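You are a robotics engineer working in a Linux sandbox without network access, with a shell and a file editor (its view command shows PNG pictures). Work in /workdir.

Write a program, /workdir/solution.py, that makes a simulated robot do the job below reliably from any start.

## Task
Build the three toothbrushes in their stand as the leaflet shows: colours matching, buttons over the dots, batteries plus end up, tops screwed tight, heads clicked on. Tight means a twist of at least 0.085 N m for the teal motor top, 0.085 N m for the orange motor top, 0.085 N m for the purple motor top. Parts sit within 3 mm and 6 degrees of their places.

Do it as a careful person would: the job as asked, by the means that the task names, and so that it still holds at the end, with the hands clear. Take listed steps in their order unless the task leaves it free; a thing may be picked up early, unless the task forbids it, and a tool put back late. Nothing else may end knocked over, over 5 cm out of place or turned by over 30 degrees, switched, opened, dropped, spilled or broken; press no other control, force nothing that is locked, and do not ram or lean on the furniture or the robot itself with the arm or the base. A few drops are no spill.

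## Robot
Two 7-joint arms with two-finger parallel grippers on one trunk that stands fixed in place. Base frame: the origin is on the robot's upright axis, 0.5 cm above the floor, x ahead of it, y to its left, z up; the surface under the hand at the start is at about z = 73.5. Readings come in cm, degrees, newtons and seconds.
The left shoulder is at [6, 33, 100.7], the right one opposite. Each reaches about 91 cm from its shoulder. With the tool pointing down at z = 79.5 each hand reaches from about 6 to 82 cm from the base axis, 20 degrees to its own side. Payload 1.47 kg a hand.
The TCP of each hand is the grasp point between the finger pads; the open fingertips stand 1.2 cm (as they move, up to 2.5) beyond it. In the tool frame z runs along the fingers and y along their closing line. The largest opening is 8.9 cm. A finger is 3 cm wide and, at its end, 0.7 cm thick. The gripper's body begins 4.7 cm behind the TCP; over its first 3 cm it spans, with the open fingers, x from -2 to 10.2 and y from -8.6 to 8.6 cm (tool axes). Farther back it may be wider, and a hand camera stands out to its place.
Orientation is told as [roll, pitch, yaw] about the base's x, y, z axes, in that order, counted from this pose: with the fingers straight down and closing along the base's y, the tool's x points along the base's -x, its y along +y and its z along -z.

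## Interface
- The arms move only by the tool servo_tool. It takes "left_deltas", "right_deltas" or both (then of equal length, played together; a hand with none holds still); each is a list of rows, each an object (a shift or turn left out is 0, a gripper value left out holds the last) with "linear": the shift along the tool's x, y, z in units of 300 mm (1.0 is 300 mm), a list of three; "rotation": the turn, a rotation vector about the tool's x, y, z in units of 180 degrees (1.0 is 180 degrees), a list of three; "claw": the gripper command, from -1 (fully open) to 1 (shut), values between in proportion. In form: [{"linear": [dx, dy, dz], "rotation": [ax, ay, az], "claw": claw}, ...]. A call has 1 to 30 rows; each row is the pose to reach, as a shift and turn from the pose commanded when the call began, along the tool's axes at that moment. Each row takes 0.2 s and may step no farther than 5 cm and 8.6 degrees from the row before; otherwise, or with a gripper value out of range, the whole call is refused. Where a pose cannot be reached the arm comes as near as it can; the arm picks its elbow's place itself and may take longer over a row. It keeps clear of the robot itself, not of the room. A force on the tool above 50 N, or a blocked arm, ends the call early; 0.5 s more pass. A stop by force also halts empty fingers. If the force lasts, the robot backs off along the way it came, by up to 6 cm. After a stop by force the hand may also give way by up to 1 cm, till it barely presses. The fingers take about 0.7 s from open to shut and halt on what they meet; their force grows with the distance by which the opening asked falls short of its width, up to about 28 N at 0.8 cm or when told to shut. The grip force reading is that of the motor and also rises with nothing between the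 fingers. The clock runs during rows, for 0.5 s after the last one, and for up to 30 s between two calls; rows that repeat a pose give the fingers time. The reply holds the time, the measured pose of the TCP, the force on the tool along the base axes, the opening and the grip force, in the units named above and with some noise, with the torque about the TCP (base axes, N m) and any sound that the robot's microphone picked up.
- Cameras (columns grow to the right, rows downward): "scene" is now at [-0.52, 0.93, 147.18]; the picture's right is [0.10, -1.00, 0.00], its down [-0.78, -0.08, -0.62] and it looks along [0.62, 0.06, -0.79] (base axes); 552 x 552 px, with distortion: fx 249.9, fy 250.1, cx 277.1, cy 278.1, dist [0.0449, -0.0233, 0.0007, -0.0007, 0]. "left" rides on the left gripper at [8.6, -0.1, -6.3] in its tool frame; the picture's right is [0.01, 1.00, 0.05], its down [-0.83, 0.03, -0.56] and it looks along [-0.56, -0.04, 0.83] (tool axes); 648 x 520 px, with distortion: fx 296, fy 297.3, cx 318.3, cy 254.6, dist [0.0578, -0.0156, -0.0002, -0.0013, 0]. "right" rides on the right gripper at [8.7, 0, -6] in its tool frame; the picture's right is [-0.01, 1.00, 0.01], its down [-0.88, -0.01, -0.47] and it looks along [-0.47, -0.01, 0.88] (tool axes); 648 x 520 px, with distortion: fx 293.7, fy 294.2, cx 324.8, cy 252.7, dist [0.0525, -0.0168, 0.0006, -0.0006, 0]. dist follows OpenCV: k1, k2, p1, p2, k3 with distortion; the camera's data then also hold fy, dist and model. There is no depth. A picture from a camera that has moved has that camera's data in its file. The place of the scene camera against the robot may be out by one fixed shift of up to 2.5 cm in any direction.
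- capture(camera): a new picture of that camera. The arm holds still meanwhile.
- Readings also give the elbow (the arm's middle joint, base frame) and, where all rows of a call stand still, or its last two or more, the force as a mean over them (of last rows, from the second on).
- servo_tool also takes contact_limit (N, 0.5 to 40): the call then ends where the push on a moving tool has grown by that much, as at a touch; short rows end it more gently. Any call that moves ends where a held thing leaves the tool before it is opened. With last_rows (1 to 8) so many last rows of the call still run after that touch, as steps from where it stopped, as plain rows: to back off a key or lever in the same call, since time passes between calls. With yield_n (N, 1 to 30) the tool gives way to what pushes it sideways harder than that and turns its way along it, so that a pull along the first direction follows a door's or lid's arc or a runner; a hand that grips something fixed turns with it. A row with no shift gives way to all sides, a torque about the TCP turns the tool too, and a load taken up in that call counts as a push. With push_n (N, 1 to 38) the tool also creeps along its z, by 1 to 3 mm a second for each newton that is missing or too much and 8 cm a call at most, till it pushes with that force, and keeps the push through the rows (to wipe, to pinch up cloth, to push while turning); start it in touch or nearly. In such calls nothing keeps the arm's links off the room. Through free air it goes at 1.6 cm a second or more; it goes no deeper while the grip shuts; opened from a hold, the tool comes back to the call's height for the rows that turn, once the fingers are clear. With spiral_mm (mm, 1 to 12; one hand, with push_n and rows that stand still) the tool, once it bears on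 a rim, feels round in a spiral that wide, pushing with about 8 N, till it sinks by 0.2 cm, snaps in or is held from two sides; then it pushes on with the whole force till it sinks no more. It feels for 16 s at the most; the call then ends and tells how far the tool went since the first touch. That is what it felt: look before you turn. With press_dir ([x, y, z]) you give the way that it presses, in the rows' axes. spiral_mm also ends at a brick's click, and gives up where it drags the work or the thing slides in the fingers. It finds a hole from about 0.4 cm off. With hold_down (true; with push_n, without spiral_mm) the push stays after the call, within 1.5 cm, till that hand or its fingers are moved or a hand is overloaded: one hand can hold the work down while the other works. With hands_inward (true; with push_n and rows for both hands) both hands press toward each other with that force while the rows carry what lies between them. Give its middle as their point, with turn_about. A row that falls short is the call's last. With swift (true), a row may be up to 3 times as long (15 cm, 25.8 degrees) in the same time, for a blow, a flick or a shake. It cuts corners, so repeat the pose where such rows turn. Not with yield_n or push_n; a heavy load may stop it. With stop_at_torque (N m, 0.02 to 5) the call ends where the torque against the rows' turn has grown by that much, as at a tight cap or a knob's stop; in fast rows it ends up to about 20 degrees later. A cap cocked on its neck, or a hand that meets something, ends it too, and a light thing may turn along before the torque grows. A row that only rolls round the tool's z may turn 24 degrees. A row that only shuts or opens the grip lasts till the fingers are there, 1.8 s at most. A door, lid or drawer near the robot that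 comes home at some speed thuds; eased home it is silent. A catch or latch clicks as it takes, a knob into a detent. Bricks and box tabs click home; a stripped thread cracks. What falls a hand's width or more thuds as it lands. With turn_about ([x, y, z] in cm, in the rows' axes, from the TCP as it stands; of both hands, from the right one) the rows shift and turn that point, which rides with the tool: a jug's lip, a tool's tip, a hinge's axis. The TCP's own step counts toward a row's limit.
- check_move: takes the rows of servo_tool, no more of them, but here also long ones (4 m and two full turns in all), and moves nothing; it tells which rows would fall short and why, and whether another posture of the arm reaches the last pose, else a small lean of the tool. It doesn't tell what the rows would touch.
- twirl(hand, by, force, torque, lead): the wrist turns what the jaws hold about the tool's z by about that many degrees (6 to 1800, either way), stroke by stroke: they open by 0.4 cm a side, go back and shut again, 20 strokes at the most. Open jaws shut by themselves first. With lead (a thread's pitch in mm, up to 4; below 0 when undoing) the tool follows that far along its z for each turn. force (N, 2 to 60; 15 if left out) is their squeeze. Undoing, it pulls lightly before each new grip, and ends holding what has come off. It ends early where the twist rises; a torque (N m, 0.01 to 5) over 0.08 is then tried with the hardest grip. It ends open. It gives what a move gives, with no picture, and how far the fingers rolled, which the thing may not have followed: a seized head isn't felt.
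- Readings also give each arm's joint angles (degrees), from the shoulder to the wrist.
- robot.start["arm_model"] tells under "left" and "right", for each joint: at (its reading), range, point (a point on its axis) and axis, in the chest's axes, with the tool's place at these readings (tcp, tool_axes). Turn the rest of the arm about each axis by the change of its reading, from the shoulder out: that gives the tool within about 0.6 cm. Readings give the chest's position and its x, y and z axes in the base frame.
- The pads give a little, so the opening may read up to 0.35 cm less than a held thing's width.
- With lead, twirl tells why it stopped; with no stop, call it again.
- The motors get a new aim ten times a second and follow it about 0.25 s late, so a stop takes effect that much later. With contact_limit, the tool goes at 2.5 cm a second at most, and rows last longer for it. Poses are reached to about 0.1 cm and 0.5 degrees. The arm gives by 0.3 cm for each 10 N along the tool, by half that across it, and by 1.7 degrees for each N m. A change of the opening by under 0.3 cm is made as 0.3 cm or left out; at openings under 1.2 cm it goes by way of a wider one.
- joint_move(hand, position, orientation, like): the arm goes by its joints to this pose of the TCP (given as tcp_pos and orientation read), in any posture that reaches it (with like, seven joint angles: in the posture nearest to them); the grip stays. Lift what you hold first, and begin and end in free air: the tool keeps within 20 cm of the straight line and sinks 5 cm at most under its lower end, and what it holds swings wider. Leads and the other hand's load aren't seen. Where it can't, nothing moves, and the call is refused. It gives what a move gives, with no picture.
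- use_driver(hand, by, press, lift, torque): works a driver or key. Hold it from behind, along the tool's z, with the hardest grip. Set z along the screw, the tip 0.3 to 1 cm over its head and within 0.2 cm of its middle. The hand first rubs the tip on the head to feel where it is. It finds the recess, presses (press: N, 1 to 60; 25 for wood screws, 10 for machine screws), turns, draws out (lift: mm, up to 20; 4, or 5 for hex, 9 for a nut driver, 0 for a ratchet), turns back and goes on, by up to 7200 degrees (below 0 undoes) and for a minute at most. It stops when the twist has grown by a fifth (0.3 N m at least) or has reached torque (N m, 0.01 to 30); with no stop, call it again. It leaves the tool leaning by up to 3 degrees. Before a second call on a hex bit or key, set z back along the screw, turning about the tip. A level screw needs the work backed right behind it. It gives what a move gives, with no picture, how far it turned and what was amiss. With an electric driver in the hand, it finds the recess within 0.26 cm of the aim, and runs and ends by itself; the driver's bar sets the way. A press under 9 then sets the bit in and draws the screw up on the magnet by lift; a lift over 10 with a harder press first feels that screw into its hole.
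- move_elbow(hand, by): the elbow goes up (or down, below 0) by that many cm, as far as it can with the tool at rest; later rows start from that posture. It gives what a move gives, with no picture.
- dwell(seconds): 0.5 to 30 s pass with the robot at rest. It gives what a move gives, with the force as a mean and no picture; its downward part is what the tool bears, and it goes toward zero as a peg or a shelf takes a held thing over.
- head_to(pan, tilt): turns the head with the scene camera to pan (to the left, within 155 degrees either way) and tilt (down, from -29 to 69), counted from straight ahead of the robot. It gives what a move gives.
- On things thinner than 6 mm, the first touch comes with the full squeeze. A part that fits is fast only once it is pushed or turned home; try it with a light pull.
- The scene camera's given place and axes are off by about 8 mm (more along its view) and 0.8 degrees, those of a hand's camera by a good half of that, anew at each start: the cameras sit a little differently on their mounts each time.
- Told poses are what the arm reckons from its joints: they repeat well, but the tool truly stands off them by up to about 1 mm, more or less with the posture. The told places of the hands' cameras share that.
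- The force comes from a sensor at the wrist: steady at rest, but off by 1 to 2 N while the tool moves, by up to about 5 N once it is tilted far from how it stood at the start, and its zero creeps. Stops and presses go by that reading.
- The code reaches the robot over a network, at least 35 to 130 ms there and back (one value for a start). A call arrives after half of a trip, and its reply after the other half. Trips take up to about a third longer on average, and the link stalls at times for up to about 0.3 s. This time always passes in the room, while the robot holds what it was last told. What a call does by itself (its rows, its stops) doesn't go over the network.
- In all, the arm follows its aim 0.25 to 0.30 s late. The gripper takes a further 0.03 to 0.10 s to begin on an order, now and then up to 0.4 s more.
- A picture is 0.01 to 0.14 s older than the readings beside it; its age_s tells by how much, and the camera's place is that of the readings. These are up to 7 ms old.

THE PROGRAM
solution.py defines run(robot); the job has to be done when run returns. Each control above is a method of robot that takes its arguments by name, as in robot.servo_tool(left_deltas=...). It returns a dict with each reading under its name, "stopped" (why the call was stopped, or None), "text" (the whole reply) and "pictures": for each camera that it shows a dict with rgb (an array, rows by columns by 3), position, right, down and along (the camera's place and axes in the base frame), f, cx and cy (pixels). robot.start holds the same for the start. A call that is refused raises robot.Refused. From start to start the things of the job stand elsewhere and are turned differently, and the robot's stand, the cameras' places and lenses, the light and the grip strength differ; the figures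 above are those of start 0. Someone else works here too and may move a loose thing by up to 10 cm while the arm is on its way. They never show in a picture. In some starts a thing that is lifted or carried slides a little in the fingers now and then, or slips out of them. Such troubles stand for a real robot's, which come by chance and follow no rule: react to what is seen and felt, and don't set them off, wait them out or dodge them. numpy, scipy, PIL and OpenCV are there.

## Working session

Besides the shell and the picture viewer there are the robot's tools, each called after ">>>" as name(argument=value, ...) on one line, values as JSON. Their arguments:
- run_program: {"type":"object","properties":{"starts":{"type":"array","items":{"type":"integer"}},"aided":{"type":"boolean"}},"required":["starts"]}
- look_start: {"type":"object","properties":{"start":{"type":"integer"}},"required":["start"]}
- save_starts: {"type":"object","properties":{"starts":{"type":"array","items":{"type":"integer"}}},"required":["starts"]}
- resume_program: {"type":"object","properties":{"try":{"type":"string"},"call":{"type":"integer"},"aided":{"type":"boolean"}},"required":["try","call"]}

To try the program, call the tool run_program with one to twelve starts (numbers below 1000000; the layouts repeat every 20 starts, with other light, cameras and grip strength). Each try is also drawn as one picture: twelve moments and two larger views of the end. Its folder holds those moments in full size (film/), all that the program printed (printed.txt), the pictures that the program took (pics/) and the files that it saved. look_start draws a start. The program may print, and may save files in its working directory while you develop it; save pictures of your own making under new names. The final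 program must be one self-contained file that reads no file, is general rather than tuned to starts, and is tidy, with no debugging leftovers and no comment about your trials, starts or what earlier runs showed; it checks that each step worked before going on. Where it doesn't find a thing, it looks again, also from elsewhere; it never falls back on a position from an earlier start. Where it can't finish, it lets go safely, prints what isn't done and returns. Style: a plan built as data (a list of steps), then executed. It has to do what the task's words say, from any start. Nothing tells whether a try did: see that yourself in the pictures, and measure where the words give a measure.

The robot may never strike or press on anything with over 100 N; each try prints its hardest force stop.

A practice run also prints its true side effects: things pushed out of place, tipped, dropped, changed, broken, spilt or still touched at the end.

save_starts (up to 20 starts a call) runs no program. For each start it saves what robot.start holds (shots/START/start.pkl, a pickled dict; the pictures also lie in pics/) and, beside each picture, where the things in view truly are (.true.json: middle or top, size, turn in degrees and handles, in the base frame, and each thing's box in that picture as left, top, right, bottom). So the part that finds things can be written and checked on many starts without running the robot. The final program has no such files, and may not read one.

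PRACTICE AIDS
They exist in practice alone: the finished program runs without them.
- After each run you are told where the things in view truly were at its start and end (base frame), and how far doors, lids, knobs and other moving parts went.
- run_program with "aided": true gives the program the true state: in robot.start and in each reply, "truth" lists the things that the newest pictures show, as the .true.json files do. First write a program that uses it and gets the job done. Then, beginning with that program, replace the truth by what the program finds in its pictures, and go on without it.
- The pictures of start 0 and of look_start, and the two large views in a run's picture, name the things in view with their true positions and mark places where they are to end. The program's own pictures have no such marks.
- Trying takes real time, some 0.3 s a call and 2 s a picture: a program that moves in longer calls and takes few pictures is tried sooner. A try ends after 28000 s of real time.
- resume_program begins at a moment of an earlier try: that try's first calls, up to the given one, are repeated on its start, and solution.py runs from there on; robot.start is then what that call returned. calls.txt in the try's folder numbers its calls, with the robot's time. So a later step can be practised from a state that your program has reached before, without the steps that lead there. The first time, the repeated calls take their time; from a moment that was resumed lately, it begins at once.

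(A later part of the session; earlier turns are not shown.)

```bash
cd /workdir && ls && wc -l src/*.py && cat build.sh && ./sm 028_start147 "SETBACK|FUMBLE|not done|Not done" 220 | tail -30; echo ------; ./sm 028_start154 "SETBACK|FUMBLE|not done|Not done" 220 | tail -30
```

```text
build.sh
data
dev
dg
ed.py
exp
pics
py
runs
shots
sm
solution.py
src
start0
tab.py
tab2.py
   22 src/00_head.py
   52 src/10_geometry.py
   70 src/20_shapes.py
  242 src/30_vision.py
   76 src/33_maps.py
  365 src/35_world.py
  369 src/40_arm.py
  224 src/50_planning.py
  353 src/60_work.py
   69 src/90_run.py
 1842 total
#!/bin/bash
# build.sh final | dev [run call steps]      CHAOS=share of starts whose beliefs are jolted
cd /workdir
if [ "$1" = final ]; then cat src/*.py | grep -v '#D$' > solution.py
else cat src/*.py dev/harness.py > solution.py
  if [ -n "$DROP" ]; then echo "_droptest()" >> solution.py; fi
  if [ -n "$CHAOS" ]; then echo "_CHAOS=$CHAOS; _chaos()" >> solution.py; fi
  if [ -n "$2" ]; then python3 -c "
import pickle; print('_RESUME=%r; _STEPS=%s'%(pickle.load(open('runs/$2/ck.pkl','rb'))[$3].hex(),'${4:-99}'))" >> solution.py; fi
fi
python3 -m py_compile solution.py && wc -l solution.py; rm -rf __pycache__
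=== 028_start147
[171 258s] FUMBLE teal handle [ 4.48 -4.71 -0.  ]
[171 258s] SETBACK fumbled
[343 502s] FUMBLE teal battery [ 1.75 -7.81 -0.  ]
[343 502s] SETBACK fumbled
[807 1222s] FUMBLE purple head [-0.  0. -0.]
[807 1222s] SETBACK fumbled
[866 1292s] SETBACK no hand can take the purple head
[882 1316s] SETBACK no hand can take the purple head
[898 1339s] SETBACK no hand can take the purple head
------
=== 028_start154
[232 352s] FUMBLE teal battery [ 0. -0. -0.]
[232 352s] SETBACK fumbled
[368 544s] FUMBLE orange battery [ 0.89 -2.42 -0.  ]
[368 544s] SETBACK fumbled
[790 1186s] FUMBLE purple top [ 0.  0. -0.]
[790 1186s] SETBACK fumbled
[1007 1510s] FUMBLE teal head [-0.  0. -0.]
[1007 1510s] SETBACK fumbled
[1134 1702s] SETBACK no hand can take the teal head
[1154 1732s] SETBACK no hand can take the teal head
[1174 1763s] SETBACK no hand can take the teal head
```

```bash
cd /workdir && ./build.sh final && awk 'length>100' solution.py | head; grep -n "dbg" solution.py | head; sed -n 1,470p solution.py
```

```text
1818 solution.py
"""Build three toothbrushes in their stand: handles, batteries, motor tops, brush heads.

The hand cameras survey the table and are calibrated on the stand's three dots. Each part is
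located by fitting its shape to close views, carried to its place and checked there. A part that
lies on its side, or that one hand cannot take all the way, is set down in between.
"""
from copy import copy
from dataclasses import astuple, dataclass, replace
from functools import cached_property, partial
from itertools import batched, pairwise, permutations, product
from operator import itemgetter

import cv2
import numpy as np
from numpy.linalg import inv, norm
from scipy.optimize import least_squares
from scipy.spatial import ConvexHull, KDTree
from scipy.spatial.transform import Rotation


class Setback(Exception):
    """A step did not work out as it should; it may be tried again."""


# ------------------------------------------------------------------ geometry
# Lengths are in cm, angles in degrees, poses are 4 x 4 matrices in the base frame.

DOWN = np.diag([-1.0, 1.0, -1.0, 1.0])  # the tool at roll = pitch = yaw = 0


def frame(rotation=np.eye(3), origin=(0, 0, 0)):
    pose = np.eye(4)
    pose[:3, :3], pose[:3, 3] = rotation, origin
    return pose


def shift(x=0.0, y=0.0, z=0.0):
    return frame(origin=(x, y, z))


def turn(x=0.0, y=0.0, z=0.0):
    """The turn by this rotation vector."""
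    return frame(Rotation.from_rotvec([x, y, z], degrees=True).as_matrix())


def turned_about(point, angle, pose):
    """The pose, swung about the vertical through a point."""
    return shift(*point) @ turn(z=angle) @ inv(shift(*point)) @ pose


def spun(pose, step):
    """The pose, swung all the way round its vertical in such steps."""
    return [turned_about(pose[:3, 3], angle, pose) for angle in range(0, 360, step)]


def apply(pose, points):
    return np.asarray(points, float) @ pose[:3, :3].T + pose[:3, 3]


def rotvec(pose):
    return Rotation.from_matrix(pose[:3, :3]).as_rotvec(degrees=True)


def heading(vector):
    return np.degrees(np.arctan2(vector[1], vector[0]))


def wrap(angle):
    return (angle + 180) % 360 - 180


def grid(*axes):
    """All combinations of the values on the axes, one to a row."""
    return np.stack(np.meshgrid(*axes, indexing="ij"), -1).reshape(-1, len(axes)).astype(float)


# -------------------------------------------------------------------- shapes
# The set's measures at scale 1. A part's frame lies in the middle of its foot, with z along
# its axis and -y to its front (button, bristles); the stand's lies under its middle socket.

COLOURS = ("teal", "orange", "purple")
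PAINTS = (*COLOURS, "green")
PLATE, COLLAR, SOCKET_PITCH, DOT_OFFSET = 1.6, 3.6, 7.5, 2.8
THREAD_PITCH = 0.2
CLUTTER_HEIGHT = 5.4  # no wooden block is taller


@dataclass
class Measures:
    length: float
    painted: float  # the height of the middle of its coloured area
    seat: float  # the height of its foot over the handle's, once it is mounted
    sunk: float  # how far it goes into or over what carries it
    width: float  # where it is gripped
    grip_standing: float  # how far up from its foot the fingers end
    grip_lying: float  # the same for the middle of the fingertips, when it lies on its side


MEASURES = {
    "handle": Measures(7.4, 3.5, 0.0, 2.0, 2.45, 3.6, 3.8),
    "battery": Measures(5.0, 4.0, 3.6, 3.76, 1.4, 3.45, 2.0),
    "top": Measures(5.5, 1.1, 6.6, 2.0, 2.55, 0.5, 1.75),
    "head": Measures(6.9, 1.8, 10.65, 1.45, 1.2, 4.6, 4.4),
}


def lathe(*rings):
    """The points of rings round the z axis, each (height, radius) or (height, x, y radius)."""
    angles = np.arange(32) * np.pi / 16
    return np.vstack([np.c_[ring[1] * np.cos(angles), ring[-1] * np.sin(angles), [ring[0]] * 32]
                      for ring in rings])


# Each kind of part as convex pieces: (finish, points). "paint" is the part's own colour.
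SHAPES = {
    "handle": [("paint", lathe((0, 1.13, 0.86), (3.4, 1.23, 1.17))),
               ("paint", lathe((3.4, 1.22), (6.6, 1.22))),
               ("white", lathe((6.6, 0.98), (7.36, 0.98))),
               ("white", apply(shift(z=5.25) @ turn(x=90), lathe((1.15, 0.48), (1.32, 0.48))))],
    "battery": [("black", lathe((0, 0.7), (3.3, 0.7))),
                ("paint", lathe((3.3, 0.68), (4.7, 0.68))),
                ("white", lathe((4.7, 0.68), (4.87, 0.68)))],
    "top": [("paint", lathe((0, 1.12), (0.3, 1.3), (2.2, 1.27))),
            ("white", lathe((2.2, 1.27), (3.3, 1.1), (4.1, 0.7))),
            ("white", lathe((4.1, 0.15), (5.5, 0.15)))],
    "head": [("paint", lathe((0, 0.58), (1.0, 0.59), (3.3, 0.34))),
             ("paint", lathe((3.3, 0.34), (4.8, 0.27))),
             ("paint", np.vstack([grid((-0.5, 0.5), (-0.07, 0.14), (4.84, 6.76)),
                                  grid((-0.39, 0.39), (-0.18, 0.25), (4.84, 6.76)),
                                  grid((-0.39, 0.39), (-0.07, 0.14), (4.73, 6.87))])),
             ("white", grid((-0.41, 0.41), (-1.1, -0.18), (4.86, 6.65)))],
}
HULLS = {kind: np.vstack([points for _, points in pieces]) for kind, pieces in SHAPES.items()}

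# The ways in which a part can rest on the table; heads also stand on their block.
UPRIGHT = np.eye(4)
RESTS = {
    "handle": [UPRIGHT, shift(z=1.22) @ turn(y=90)],
    "battery": [UPRIGHT, shift(z=0.7) @ turn(y=90)],
    "top": [UPRIGHT, shift(z=1.58) @ turn(y=98.3)],
    "head": [UPRIGHT, *(shift(z=0.58) @ turn(y=tilt) @ turn(z=roll)
                        for tilt, roll in ((91, 0), (91, 180), (84, 90), (93, 270))),
             shift(z=1.2)],
}


# -------------------------------------------------------------------- vision

REACHES = (12, 7, 4, 2, 2)  # how many pixels away the rounds of a fit look for edges


class View:
    """A picture by a hand's camera, freed of the lens's distortion."""

    def __init__(self, picture, arm):
        self.arm, self.tool, self.gap = arm, arm.pose, arm.gap
        axes = [picture[name] for name in ("right", "down", "along")]
        self.told = frame(np.transpose(axes), picture["position"])
        self.focal = np.array([picture["f"], picture.get("fy", picture["f"])])
        self.centre = np.array([picture["cx"], picture["cy"]])
        lens = np.vstack([np.c_[np.diag(self.focal), self.centre], [0, 0, 1]])
        dist = np.array(picture.get("dist", [0] * 5), float)
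        self.rgb = cv2.undistort(np.maximum(np.uint8(picture["rgb"]), 1), lens, dist)

    @property
    def camera(self):
        return self.told @ self.arm.mount

    @property
    def place(self):
        return self.camera[:3, 3]

    def project(self, points):
        camera = self.camera
        local = (points - camera[:3, 3]) @ camera[:3, :3]
        slopes = local[..., :2] / np.maximum(local[..., 2:], 0.5)
        return slopes * self.focal + self.centre

    def rays(self, pixels):
        slopes = (np.atleast_2d(pixels) - self.centre) / self.focal
        return np.c_[slopes, np.ones(len(slopes))] @ self.camera[:3, :3].T

    def on_level(self, pixels, height):
        """The points at this height that the pixels show."""
        rays = self.rays(pixels)
        return self.place + rays * (height - self.place[2]) / np.minimum(rays[:, 2:], -0.01)

    def on_pieces(self, pixels, pieces):
        """The points on a thing that the pixels show, for those pixels that do show it."""
        rays, depths = self.rays(pixels), np.full(len(pixels), np.inf)
        for _, corners in pieces:
            faces = np.unique(ConvexHull(corners).equations.round(4), axis=0)
            slopes = rays @ faces[:, :3].T
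            crossings = (0.1 - faces @ [*self.place, 1]) / slopes
            entry = np.where(slopes < 0, crossings, 0).max(1)
            hit = entry < np.where(slopes > 0, crossings, np.inf).min(1)
            depths[hit] = np.minimum(depths, entry)[hit]
        return self.place + (rays * depths[:, None])[depths < np.inf]

    @cached_property
    def signals(self):
        """For each finish a map that is high where the picture shows it."""
        red, green, blue = cv2.split(cv2.GaussianBlur(np.float32(self.rgb), (0, 0), 0.7))
        value = np.maximum(np.maximum(red, green), blue)
        light = np.minimum(value + 40, 200)
        return {"teal": (np.minimum(green, blue) - red) / light,
                "orange": (red - np.maximum(green, blue)) / light,
                "purple": (blue - green - np.maximum(green - red, 0)) / light,
                "green": (green - red - 2 * np.maximum(blue - red, 0)) / light,
                "white": (blue - (red + green) / 2) / light + value / 1000,
                "black": -np.log(value + 25) / 3}

    @cached_property
    def open_area(self):
        """A mask of the pixels that show the room, not the gripper."""
        boxes = [apply(self.tool, grid(*zip(*box))) for box in hand_boxes(self.gap)[:-3]]
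        return cv2.erode(self.uncovered(boxes) & self.rgb.any(2), np.ones((7, 7)), borderValue=0)

    @cached_property
    def edges(self):
        """The edginess of the picture, with its real and imaginary parts as two channels."""
        edges = edginess(self, np.indices(self.rgb.shape[1::-1]).T)
        return np.float32(np.dstack([edges.real, edges.imag]))

    def uncovered(self, bodies):
        mask = np.ones(self.rgb.shape[:2], np.uint8)
        for points in bodies:
            cv2.fillConvexPoly(mask, cv2.convexHull(np.int32(self.project(points))), 0)
        return mask

    def without(self, bodies):
        """This view, less what some convex bodies hide."""
        view = copy(self)
        view.signals = self.signals
        view.open_area = self.open_area & cv2.erode(self.uncovered(bodies), np.ones((5, 5)))
        return view

    def shows(self, points):
        return sample(self.open_area, self.project(np.atleast_2d(points))) > 0

    def blobs(self, colour, level):
        """The outlines of the patches that have more of a colour than this level."""
        mask = np.uint8(self.signals[colour] > level)
        outlines, _ = cv2.findContours(mask, cv2.RETR_LIST, cv2.CHAIN_APPROX_NONE)
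        return [line[:, 0] for line in outlines if cv2.contourArea(line, oriented=True) < -12]


def sample(image, pixels):
    shape = pixels.shape[:-1] + image.shape[2:]
    if not pixels.size:
        return np.zeros(shape)
    pixels = np.float32(pixels).reshape(len(pixels), -1, 2)
    return cv2.remap(image, pixels, None, cv2.INTER_LINEAR).reshape(shape)


def patch(points):
    """The middle and the area of a level outline."""
    moments = cv2.moments(np.float32(points[:, :2]))
    area = moments["m00"] + 1e-9
    return np.array([moments["m10"] / area, moments["m01"] / area, points[0, 2]]), area


def visible_edges(view, pieces):
    """Points along the edges that a thing shows, with normals and the signal that falls there."""
    pieces = sorted(pieces, key=lambda piece: norm(piece[1].mean(0) - view.place))
    sides, points, normals, owners = [], [], [], []
    for index, (_, corners) in enumerate(pieces):
        pixels = view.project(corners)
        ring = cv2.convexHull(np.float32(pixels), returnPoints=False)[:, 0]
        ring = np.append(ring, ring[0])
        steps = np.diff(pixels[ring], axis=0)
        lengths = norm(steps, axis=1) + 1e-9
        outward = steps[:, ::-1] * [1, -1] / lengths[:, None]
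        sides.append((outward, (outward * pixels[ring[:-1]]).sum(1)))
        run = np.append(0, np.cumsum(lengths))
        marks = np.arange(0, run[-1], max(2.5, run[-1] / 200))
        points.append(np.transpose([np.interp(marks, run, axis) for axis in corners[ring].T]))
        normals.append(outward[np.searchsorted(run, marks, "right") - 1])
        owners += [index] * len(marks)
    points, normals = np.vstack(points), np.vstack(normals)
    finishes = np.array([finish for finish, _ in pieces] + ["room"])

    def finish_at(pixels):
        covers = [(pixels @ outward.T < offsets).all(1) for outward, offsets in sides]
        return finishes[np.argmax(covers + [np.ones(len(pixels))], axis=0)]

    pixels = view.project(points)
    own = finishes[owners]
    inner, outer = (finish_at(pixels + side * normals) for side in (-1.5, 1.5))
    on_paint = np.isin(outer, PAINTS)
    signal = np.where(on_paint, outer, own)
    keep = (inner == own) & (outer != own) & view.shows(points)
    return points[keep], (normals * np.where(on_paint, -1, 1)[:, None])[keep], signal[keep]


def find_edges(view, pieces, reach):
    """Match a thing's edges to the picture's, up to so many pixels away.

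    Gives the points, their normals, how far the picture's edges lie off, and how clear they are.
    """
    points, normals, signal = visible_edges(view, pieces)
    steps = np.arange(-reach - 1.25, reach + 1.3, 0.25)
    lines = view.project(points)[:, None] + normals[:, None] * steps[:, None]
    profiles = np.zeros(lines.shape[:2])
    for name in set(signal):
        profiles[signal == name] = sample(view.signals[name], lines[signal == name])
    falls, steps = profiles[:, :-10] - profiles[:, 10:], steps[5:-5]
    best = (falls * (1 - 0.3 * (steps / max(reach, 6)) ** 2)).argmax(1)
    clarity = np.clip(falls[np.arange(len(best)), best] / 0.07 - 0.25, 0, 1)
    return points, normals, steps[best], clarity * (abs(steps[best]) < reach), signal


def placed(pieces, pose):
    return [(finish, apply(pose, points)) for finish, points in pieces]


def support(pieces, pose, views, reach=2):
    """The share of a thing's edges that the views bear out, were it at this pose."""
    found = [find_edges(view, placed(pieces, pose), reach) for view in views]
    clarity, signal = (np.concatenate([edges[k] for edges in found]) for k in (3, 4))
    weights = np.where(signal == "white", 0.4, 1)
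    return clarity @ weights / (weights.sum() + 4)


def fit(pieces, pose, views, slack, reaches=REACHES, pivot=None):
    """Move a thing till its edges lie on those in the views.

    The slack tells how far it may be off along and about each of the pivot's axes.
    """
    def moved(change):
        change = change * slack
        return pivot @ shift(*change[:3]) @ turn(*change[3:]) @ inv(pivot) @ pose

    pivot = shift(*pose[:3, 3]) if pivot is None else pivot
    change = np.zeros(7)  # the last entry is how far paint seems to bleed over its edges
    for reach in reaches:
        now = moved(change[:6])
        nudges = [moved(change[:6] + 0.01 * unit) @ inv(now) for unit in np.eye(6)]
        rows = []
        for view in views:
            points, normals, offsets, clarity, signal = find_edges(view, placed(pieces, now), reach)
            moves = [view.project(apply(nudge, points)) - view.project(points) for nudge in nudges]
            slopes = 100 * (moves * normals).sum(2)
            weights = clarity * np.where(np.isin(signal, PAINTS), 1, 0.3)
            rows.append(np.transpose([*slopes, 0.3 * np.isin(signal, PAINTS), offsets, weights]))
        rows = np.vstack(rows)
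        slopes, wanted = rows[:, :7], rows[:, 7] + rows[:, :6] @ change[:6]
        for spread in np.array([1, 0.6, 0.4, 0.3]) * reach:
            weighted = slopes.T * rows[:, 8] / (1 + ((wanted - slopes @ change) / spread) ** 2) / 3
            change = np.linalg.solve(weighted @ slopes + np.eye(7), weighted @ wanted)
    return moved(change[:6])


def slippage(pieces, before, after):
    """The move that a held thing has made between two views; all is in the tool's frame."""
    pixels = np.argwhere(before.open_area & (norm(before.edges, axis=2) > 0.25))[:, ::-1]
    points = before.on_pieces(pixels, placed(pieces, before.tool))
    points = points[::1 + len(points) // 500]
    edges, points = sample(before.edges, before.project(points)), apply(inv(before.tool), points)

    def likeness(move, shifts):
        pixels = after.project(apply(after.tool, apply(move, points) + shifts[:, None]))
        return (sample(after.edges, pixels) * edges).sum((1, 2)) / (1 + (edges ** 2).sum())

    shifts, best = 0.06 * grid(range(-16, 17), [0], range(-22, 23)), (-np.inf, None)
    for angle in range(-16, 17):
        swivel = shift(z=TIP - 1) @ turn(y=angle) @ shift(z=1 - TIP)
        scores = likeness(swivel, shifts) - norm(shifts, axis=1) / 10 - abs(angle) / 150
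        if scores.max() > best[0]:
            best = (scores.max(), shift(*shifts[scores.argmax()]) @ swivel)
    pixels = [after.project(apply(after.tool @ move, points)) for move in (np.eye(4), best[1])]
    return best[1] if norm(pixels[1] - pixels[0], axis=1).sum() > 3 * len(points) else np.eye(4)


def round_marks(views, height, unround):
    """The dot-like patches in the views, taken to lie at this height: (view, colour, middle)."""
    marks = []
    for view, colour, level in product(views, COLOURS, (0.12, 0.2, 0.28)):
        for outline in view.blobs(colour, level):
            rim = view.on_level(outline, height)
            middle, _ = patch(rim)
            radii = norm(rim - middle, axis=1)
            if 0.45 < radii.mean() < 1 and radii.std() < unround * radii.mean():
                marks.append((view, colour, middle))
    return marks


# ------------------------------------------------------------ maps of the table

CELL = 0.3
MAP_X, MAP_Y = np.arange(12, 110, CELL), np.arange(-72, 72, CELL)


def map_cells(height):
    return grid(MAP_X, MAP_Y, [height]).reshape(len(MAP_X), len(MAP_Y), 3)


def table_map(views, height, measure):
    """The mean over the views of what they show on a level plane."""
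    cells, total, count = map_cells(height), 0, 0.3
    for view in views:
        pixels = view.project(cells)
        shown = sample(view.open_area, pixels)
        total, count = total + shown * measure(view, pixels), count + shown
    return total / count


def edginess(view, pixels):
    """Edges as complex numbers: up to 1 in size, turned by twice the heading across them."""
    shade = np.log(cv2.GaussianBlur(np.float32(sample(view.rgb, pixels)), (0, 0), 0.6) + 20)
    along_x, along_y = np.gradient(shade, axis=(0, 1))
    edges = ((along_x + 1j * along_y) ** 2).sum(2)
    return edges / (abs(edges) + 0.02)


def peaks(image, count):
    """The cells of a map's highest local maxima."""
    tops = np.argwhere((image > 0) & (image == cv2.dilate(image, np.ones((7, 7)))))
    return tuple(tops[np.argsort(-image[tuple(tops.T)])[:count]].T)


def best_match(pattern, reach, yaws, where=True):
    """Where and how turned a pattern fits best: (score, pose).

    The pattern gives pairs of a map and a kernel, all of which should respond.
    """
    steps = np.arange(-int(reach / CELL), int(reach / CELL) + 1) * CELL
    best = (-np.inf, None)
    for yaw in yaws:
        x, y, _ = apply(turn(z=-yaw), grid(steps, steps, [0])).T.reshape(3, len(steps), -1)
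        responses = [cv2.filter2D(np.float32(image), -1, kernel)
                     for image, kernel in pattern(x, y, yaw)]
        scores = where * (np.min(responses, axis=0) + np.sum(responses, axis=0) / 2)
        row, column = np.unravel_index(scores.argmax(), scores.shape)
        if scores[row, column] > best[0]:
            best = (scores[row, column], shift(MAP_X[row], MAP_Y[column]) @ turn(z=yaw))
    return best


def find_rectangle(edges, length, width, where):
    """The best place in a map of edges for a rectangle of about this size."""
    def sides(x, y, yaw):
        across_x = (edges * np.exp(-2j * np.radians(yaw))).real
        for side in (-0.5, 0.5):
            end = (abs(x - side * length) < 0.75) & (abs(y) < width / 2)
            flank = (abs(y - side * width) < 0.45) & (abs(x) < length / 2)
            yield np.maximum(across_x, 0), end / end.sum()
            yield -across_x, flank / flank.sum()

    return best_match(sides, length / 2 + 2, range(0, 180, 4), where)


def find_sheet(image, width):
    """The best place in a map for the near edge of a bright sheet of this width."""
    def borders(x, y, _):
        behind, across = abs(x - 3) < 3, abs(y) < width / 2
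        sheet = behind & across
        for table in ((abs(x + 2) < 2) & across, behind & (abs(abs(y) - width / 2 - 3) < 3)):
            yield image, sheet / sheet.sum() - table / table.sum()

    return best_match(borders, width / 2 + 9, range(-40, 41, 2))[1]


# --------------------------------------------------------------------- world

# The share of a thing's edges that has to show for it to count as found, as found on its
# brush (where its neighbours hide much of it), and as still being where it was.
FOUND, FOUND_MOUNTED, STILL_THERE = 0.55, 0.45, 0.3
ASKEW = np.array([1, 1, 1, 15, 15, 0])  # the slack of a part that leans, in its own axes
```

```bash
cd /workdir && sed -n 470,830p solution.py
```

```text
@dataclass(eq=False)
class Part:
    kind: str
    colour: str  # of the toothbrush that it belongs to
    pose: np.ndarray = None
    facing_known: bool = False
    mounted: bool = False
    screwed: float = 0.0  # the angle by which it was turned on its thread
    clicked: bool = False

    def __str__(self):
        return f"{self.colour} brush's {self.kind}"

    @property
    def paint(self):
        return "green" if self.kind == "battery" else self.colour

    @property
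    def has_front(self):
        return self.kind in ("handle", "head")

    @property
    def standing(self):
        return self.pose[2, 2] > 0.8

    @property
    def upright(self):
        return self.pose[2, 2] > 0.99


def filled(*spans):
    """Points that fill a box."""
    return grid(*[np.linspace(low, high, int(1.9 + (high - low) / 1.2)) for low, high in spans])


def prism(points):
    """Points on the upright prism round a convex piece."""
    low, high = points[:, 2].min(), points[:, 2].max()
    ring = points[(points @ lathe((0, 1))[::4].T).argmax(0)] * [1, 1, 0]
    return np.vstack([ring + [0, 0, z] for z in np.linspace(low, high, 2 + int(high - low))])


class World:
    """What is known of the things on the table."""

    def __init__(self):
        self.table = 73.5  # roughly, until it is measured
        self.scale = 1.0  # the set's size varies by some percent
        self.stand = None
        self.order = COLOURS  # of the dots along the stand's x
        self.leaflet = None  # the middle of its lower edge, with x away from its face
        self.blocks = []
        self.extent = None  # the outline of the area in which the things lie
        self.parts = {(kind, colour): Part(kind, colour) for kind in SHAPES for colour in COLOURS}

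    def measures(self, part):
        return Measures(*self.scale * np.array(astuple(MEASURES[part.kind])))

    def socket(self, colour):
        along = SOCKET_PITCH * (self.order.index(colour) - 1)
        return self.stand @ shift(*self.scale * np.array([along, 0, PLATE]))

    def dot(self, colour):
        return apply(self.socket(colour), [0, -DOT_OFFSET * self.scale, 0])

    def brush(self, colour):
        """The parts mounted so far, from the handle up."""
        return [part for part in self.parts.values() if part.colour == colour and part.mounted]

    def known(self, *but):
        return [part for part in self.parts.values() if part.pose is not None and part not in but]

    def middle(self, part):
        return apply(part.pose, [0, 0, self.measures(part).length / 2])

    def body(self, part):
        return apply(part.pose, self.scale * HULLS[part.kind])

    def pieces(self, part):
        """The part's convex pieces, without what is hidden inside its neighbours."""
        low, high, own = 0, np.inf, self.measures(part)
        if part.mounted:
            low = own.sunk * (part.kind in ("handle", "battery"))
            seats = [self.measures(other).seat - own.seat for other in self.brush(part.colour)[2:]]
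            high = min([seat for seat in seats if seat > 0], default=np.inf)
        pieces = [(part.paint if finish == "paint" else finish,
                   np.clip(self.scale * points, [-np.inf, -np.inf, low], [np.inf, np.inf, high]))
                  for finish, points in SHAPES[part.kind]]
        return [piece for piece in pieces if np.ptp(piece[1][:, 2]) > 0.1]

    def carrier(self, part):
        """The part in or on which this one is mounted."""
        kind = {"battery": "handle", "top": "handle", "head": "top"}.get(part.kind)
        return self.parts.get((kind, part.colour))

    def seat(self, part):
        """The pose at which a part is to end."""
        return self.socket(part.colour) @ shift(z=self.measures(part).seat)

    def collars(self):
        collar = self.scale * lathe((0, 1.8, 1.43), (COLLAR - PLATE, 1.8, 1.43))[::2]
        return [apply(self.socket(colour), collar) for colour in COLOURS]

    def obstacles(self, *but):
        """Points on everything that the hands have to keep clear of."""
        clouds = [np.zeros((0, 3)), *self.blocks]
        if self.leaflet is not None:
            face = filled((0, 0), (-22, 22), (0, 30))
            clouds.append(apply(self.leaflet @ shift(-0.5) @ turn(y=25), face))
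        if self.stand is not None:
            plate = filled((-11.5, 11.5), (-4.4, 3.6), (0.5, PLATE - 0.1))
            clouds += [apply(self.stand, self.scale * plate), *self.collars()]
        clouds += [apply(part.pose, prism(points))
                   for part in self.known(*but) for _, points in self.pieces(part)]
        return np.vstack(clouds)

    def free_spots(self, part):
        """Spots on the table among the things, with the room round each."""
        spots = grid(np.arange(26, 76, 2), np.arange(-44, 45, 2))
        spots = spots[[cv2.pointPolygonTest(self.extent, spot, False) > 0 for spot in spots]]
        rooms, _ = KDTree(self.obstacles(part)[:, :2]).query(spots)
        return spots[rooms > 3.5], rooms[rooms > 3.5]

    def on_leaflet(self, points):
        """Which points lie in the leaflet or behind it."""
        x, y, z = np.moveaxis(apply(inv(self.leaflet), points), -1, 0)
        return (x > 0.45 * z - 0.5) & (abs(y) < 22 + 0.6 * x)

    def find_stand(self, views):
        """Look for three dots in a row, with the sockets to one side of them."""
        marks = round_marks(views, self.table + PLATE, 0.25)
        spots = {colour: np.reshape([spot for _, name, spot in marks if name == colour], (-1, 3))
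                 for colour in COLOURS}
        rows = []
        for order in permutations(COLOURS):
            for first, last in product(spots[order[0]], spots[order[2]]):
                if abs(norm(last - first) / (2 * SOCKET_PITCH) - 1) < 0.13:
                    votes = [(norm(spots[colour] - spot, axis=1) < 0.8).sum()
                             for colour, spot in zip(order, (first, (first + last) / 2, last))]
                    rows.append((np.prod(votes), order, first, last))
        votes, order, first, last = max(rows, key=itemgetter(0), default=[0] * 4)
        if not votes:
            return False
        pose = shift(*(first + last) / 2) @ turn(z=heading(last - first))
        plate, ahead, behind = (self.tint(apply(pose, grid((-4, 4), [y], [0])), views)
                                for y in (0, -4, 4))
        if norm(ahead - plate) < norm(behind - plate):
            pose, order = pose @ turn(z=180), order[::-1]
        self.move_stand(pose @ shift(0, DOT_OFFSET * self.scale, -PLATE))
        self.order = order
        return True

    def move_stand(self, pose):
        for part in self.known():
            if part.mounted:
                part.pose = pose @ inv(self.stand) @ part.pose
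        self.stand = pose

    def confirm_stand(self, views, *hiding):
        """Refine the stand's pose by its dots; false if they are in sight but not there."""
        dots = [(colour, self.scale * lathe((0, 0.73)) + apply(inv(self.stand), self.dot(colour)))
                for colour in COLOURS]
        hiding = [*hiding, *self.collars(), *map(self.body, self.known())]
        views = [view.without(hiding) for view in views]
        pose = fit(dots, self.stand, views, np.array([0.3, 0.3, 0, 0, 0, 1]))
        in_sight = sum(len(visible_edges(view, placed(dots, pose))[0]) for view in views)
        if support(dots, pose, views) < FOUND:
            return in_sight < 15
        self.move_stand(pose)
        return True

    @staticmethod
    def tint(points, views):
        return np.median([sample(view.signals["white"], view.project(point[None]))
                          for view in views for point in points if view.shows(point)] or [0])

    def calibrate(self, views):
        """Fit the cameras' mounts and the stand's place and size to the dots in the views.

        Gives the views that agree with the result.
        """
        arms, stand = list(dict.fromkeys(view.arm for view in views)), self.stand
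        marks = [(view, colour, view.project(spot))
                 for view, colour, spot in round_marks(views, self.table + PLATE, 0.05)
                 if norm(spot - self.dot(colour)) < 3]

        def misses(values):
            self.stand = stand @ shift(*values[:3]) @ turn(z=values[3])
            self.table, self.scale = self.stand[2, 3], 1 + values[4] / 20
            sags = {}  # each arm also stands a little off its readings
            for arm, (place, axes, sag) in zip(arms, values[5:].reshape(-1, 3, 3)):
                arm.mount, sags[arm] = shift(*place * [0.5, 0.5, 1.4]) @ turn(*axes / 2), sag / 10
            return np.hstack([view.project(self.dot(colour) + sags[view.arm]) - pixel
                              for view, colour, pixel in marks] + [values[5:]])

        values = np.zeros(5 + 9 * len(arms))
        for loss in ("soft_l1", "cauchy"):
            values = least_squares(misses, values, loss=loss).x
        left = norm(misses(values)[:2 * len(marks)].reshape(-1, 2), axis=1)
        return {view for (view, _, _), miss in zip(marks, left) if miss < 1.5}

    def find_leaflet(self, views):
        def paper(view, pixels):
            whiteness = sample(view.signals["white"], pixels) - levels[view.arm]
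            return whiteness + 0.2 * abs(edginess(view, pixels))

        levels = {arm: np.median([view.signals["white"] for view in views if view.arm is arm])
                  for arm in {view.arm for view in views}}
        self.leaflet = shift(z=self.table) @ find_sheet(table_map(views, self.table, paper), 42)

    def find_blocks(self, views):
        """Find the block under the heads, then the other, flat or on its side, by their tops."""
        cells = map_cells(self.table)
        free = ~self.on_leaflet(cells) & (abs(apply(inv(self.stand), cells)) > [13, 5, 1]).any(2)
        low, high = (table_map(views, self.table + level, edginess) for level in (1.4, 4.9))
        pegged, plain = [(low, 5, 1.1)], [(low, 5, 2.6), (high, 1.8, CLUTTER_HEIGHT)]
        heads = [part for part in self.known() if part.kind == "head"]
        self.blocks = [apply(head.pose, lathe((0.7, 0.2), (1.4, 0.2))[::8]) for head in heads]
        for ways, parts, reach in ((pegged, heads, 5), (plain, self.known(), 30)):
            near = np.min([norm(cells - part.pose[:3, 3], axis=2) for part in parts], 0) < reach
            near &= (cells[..., 0] > 30) & (abs(cells[..., 1]) < 52)
            matches = [(*find_rectangle(edges * free, 15, width, near), width, height)
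                       for edges, width, height in ways]
            _, pose, width, height = max(matches, key=lambda match: match[0] + match[3] / 30)
            box = filled((-8, 8), (-width / 2 - 0.2, width / 2 + 0.2), (0.5, height))
            self.blocks.append(apply(shift(z=self.table) @ pose, box))
            free &= (abs(apply(inv(pose), cells)[..., :2]) > [9, 4]).any(2)

    def guesses(self, part, views, level):
        """Spots at which the views show the part's colour, each with the poses to try there."""
        def stain(view, pixels):
            signal = view.signals[part.paint]
            background = max(np.median(signal[::8, ::8]) + 0.04, 0)
            return np.maximum(sample(signal, pixels) - background, 0)

        for rest in RESTS[part.kind]:
            rest = shift(z=level) @ self.resting(rest)
            centre = apply(rest, [0, 0, self.measures(part).painted])
            cells, votes = map_cells(centre[2]), table_map(views, centre[2], stain)
            votes = cv2.GaussianBlur(votes, (0, 0), 2) - cv2.GaussianBlur(votes, (0, 0), 8)
            votes *= ~self.on_leaflet(cells) & ~self.taken(cells, part)
            yaws = [0] if abs(rest[2, 2]) > 0.9 and part.kind != "head" else range(0, 360, 30)
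            for spot in cells[peaks(votes, 10 if len(yaws) == 1 else 5)]:
                yield spot, [turned_about(spot, yaw, shift(*spot - centre) @ rest) for yaw in yaws]

    def alike(self, part):
        return [other for other in self.known(part) if other.paint == part.paint]

    def taken(self, points, part):
        """Which points lie at another part of the same paint."""
        return np.any([norm((points - self.middle(other))[..., :2], axis=-1) < 1.3
                       for other in self.alike(part)], axis=0)

    def resting(self, rest):
        return frame(rest[:3, :3], rest[:3, 3] * self.scale + [0, 0, self.table])

    def match(self, part, pose, views, slack):
        """Fit a part to the views, from this pose on: (score, pose)."""
        pieces, askew = self.pieces(part), slack is ASKEW
        if askew:
            for reaches in ((12, 12, 12), REACHES):
                pivot = pose @ shift(z=self.measures(part).length / 2)
                pose = fit(pieces, pose, views, slack, reaches, pivot)
        else:
            pose = fit(pieces, pose, views, slack)
        return support(pieces, pose, views) - 0.1 * askew, pose

    def sightings(self, part, views, level, slack):
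        """The part's matches at all likely spots, were it to rest this high over the table."""
        pieces, half = self.pieces(part), self.measures(part).length / 2
        for spot, poses in self.guesses(part, views, level):
            around = spot + grid((-1, 1), (-1, 1), [0])
            near = sorted((view for view in views if view.shows(around).all()),
                          key=lambda view: norm(view.place - spot))[:4]
            if near:
                for pose in sorted(poses, key=lambda pose: -support(pieces, pose, near, 7))[:2]:
                    score, pose = self.match(part, pose, near, slack)
                    if not self.taken(apply(pose, [0, 0, half]), part):
                        yield score, pose

    def search(self, part, views):
        """Look for a loose part on the table, or else on the things there; true if it is found."""
        part.pose, part.facing_known = None, False
        views = [view.without(map(self.body, self.alike(part))) for view in views]
        for level, slack in ((0, self.slack(part, 1)), (0.7, ASKEW), (1.5, ASKEW)):
            sightings = self.sightings(part, views, level, slack)
            score, pose = max(sightings, key=itemgetter(0), default=(0, None))
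            if score > FOUND:
                part.pose = pose
                return True
        return False

    @staticmethod
    def slack(part, across):
        """How far a resting part may be off: heads stand on a block of uncertain height."""
        return np.array([across, across, 0.15 if part.kind == "head" else 0.04, 0, 0, 20])

    def find_things(self, views):
        self.find_leaflet(views)
        for part in self.parts.values():
            if part.pose is None:
                self.search(part, views)
        self.find_blocks(views)
        points = self.obstacles()
        self.extent = cv2.convexHull(np.float32(points[points[:, 2] < self.table + 2, :2]))

    def clear_views(self, part, views, *hiding):
        """The views without the things that stand between the camera and a part."""
        def nearer(view):
            far = norm((self.middle(part) - view.place)[:2]) - 1
            return [self.body(other) for other in self.known(part)
                    if norm((self.middle(other) - view.place)[:2]) < far]

        return [view.without([*hiding, *nearer(view)]) for view in views]

    def still_there(self, part, view, *hiding):
        pieces, (view,) = self.pieces(part), self.clear_views(part, [view], *hiding)
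        hidden = len(visible_edges(view, placed(pieces, part.pose))[0]) < 25
        return hidden or support(pieces, part.pose, [view], 4) > STILL_THERE

    def confirm(self, part, views, slack):
        """Refine a part's pose; false if the views do not show it thereabouts."""
        views = self.clear_views(part, views)
        enough = FOUND_MOUNTED if part.mounted else FOUND
        matches = [self.match(part, part.pose, views, slack)]
        if matches[0][0] < enough or not part.upright:
            matches += [self.match(part, part.pose @ shift(z=z), views, ASKEW) for z in (0, -1, 1)]
        score, pose = max(matches, key=itemgetter(0))
        if score < enough:
            return False
        part.pose = pose
        return True

    def find_front(self, part, views):
        """Turn a standing part's pose till its button or bristles are where the views show them."""
        def shows_front(pose):
            return part.kind == "head" or any(self.shows_button(part, pose, view) for view in views)

        pieces, views = self.pieces(part), self.clear_views(part, views)
        pose = max(spun(part.pose, 15),
                   key=lambda pose: support(pieces, pose, views, 4) + shows_front(pose))
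        for reaches in ((6, 6, 4), (4, 4, 3)):
            pose = fit(pieces, pose, views, self.slack(part, 0.3), reaches)
        part.pose, part.facing_known = pose, shows_front(pose)

    def shows_button(self, handle, pose, view):
        spots = apply(pose, self.scale * grid([0], [-1.27], (5.25, 4.2, 6.2)))
        button, *paint = sample(view.signals[handle.colour], view.project(spots))
        in_sight = view.shows(spots).all() and apply(inv(pose), view.place)[1] < -3
        return in_sight and button < min(paint) - 0.08


# ---------------------------------------------------------------------- arms

MAX_GAP = 8.88
TIP = 2.5  # how far the nearly shut fingertips stand beyond the TCP
PAD = 1.55  # half the width of a finger pad
LENS, SIGHT = np.array([8.8, 0, -6.1]), np.array([-0.5, 0, 0.866])  # of the camera, roughly
SENSOR = (0, 0, -16)  # where the force is measured
```

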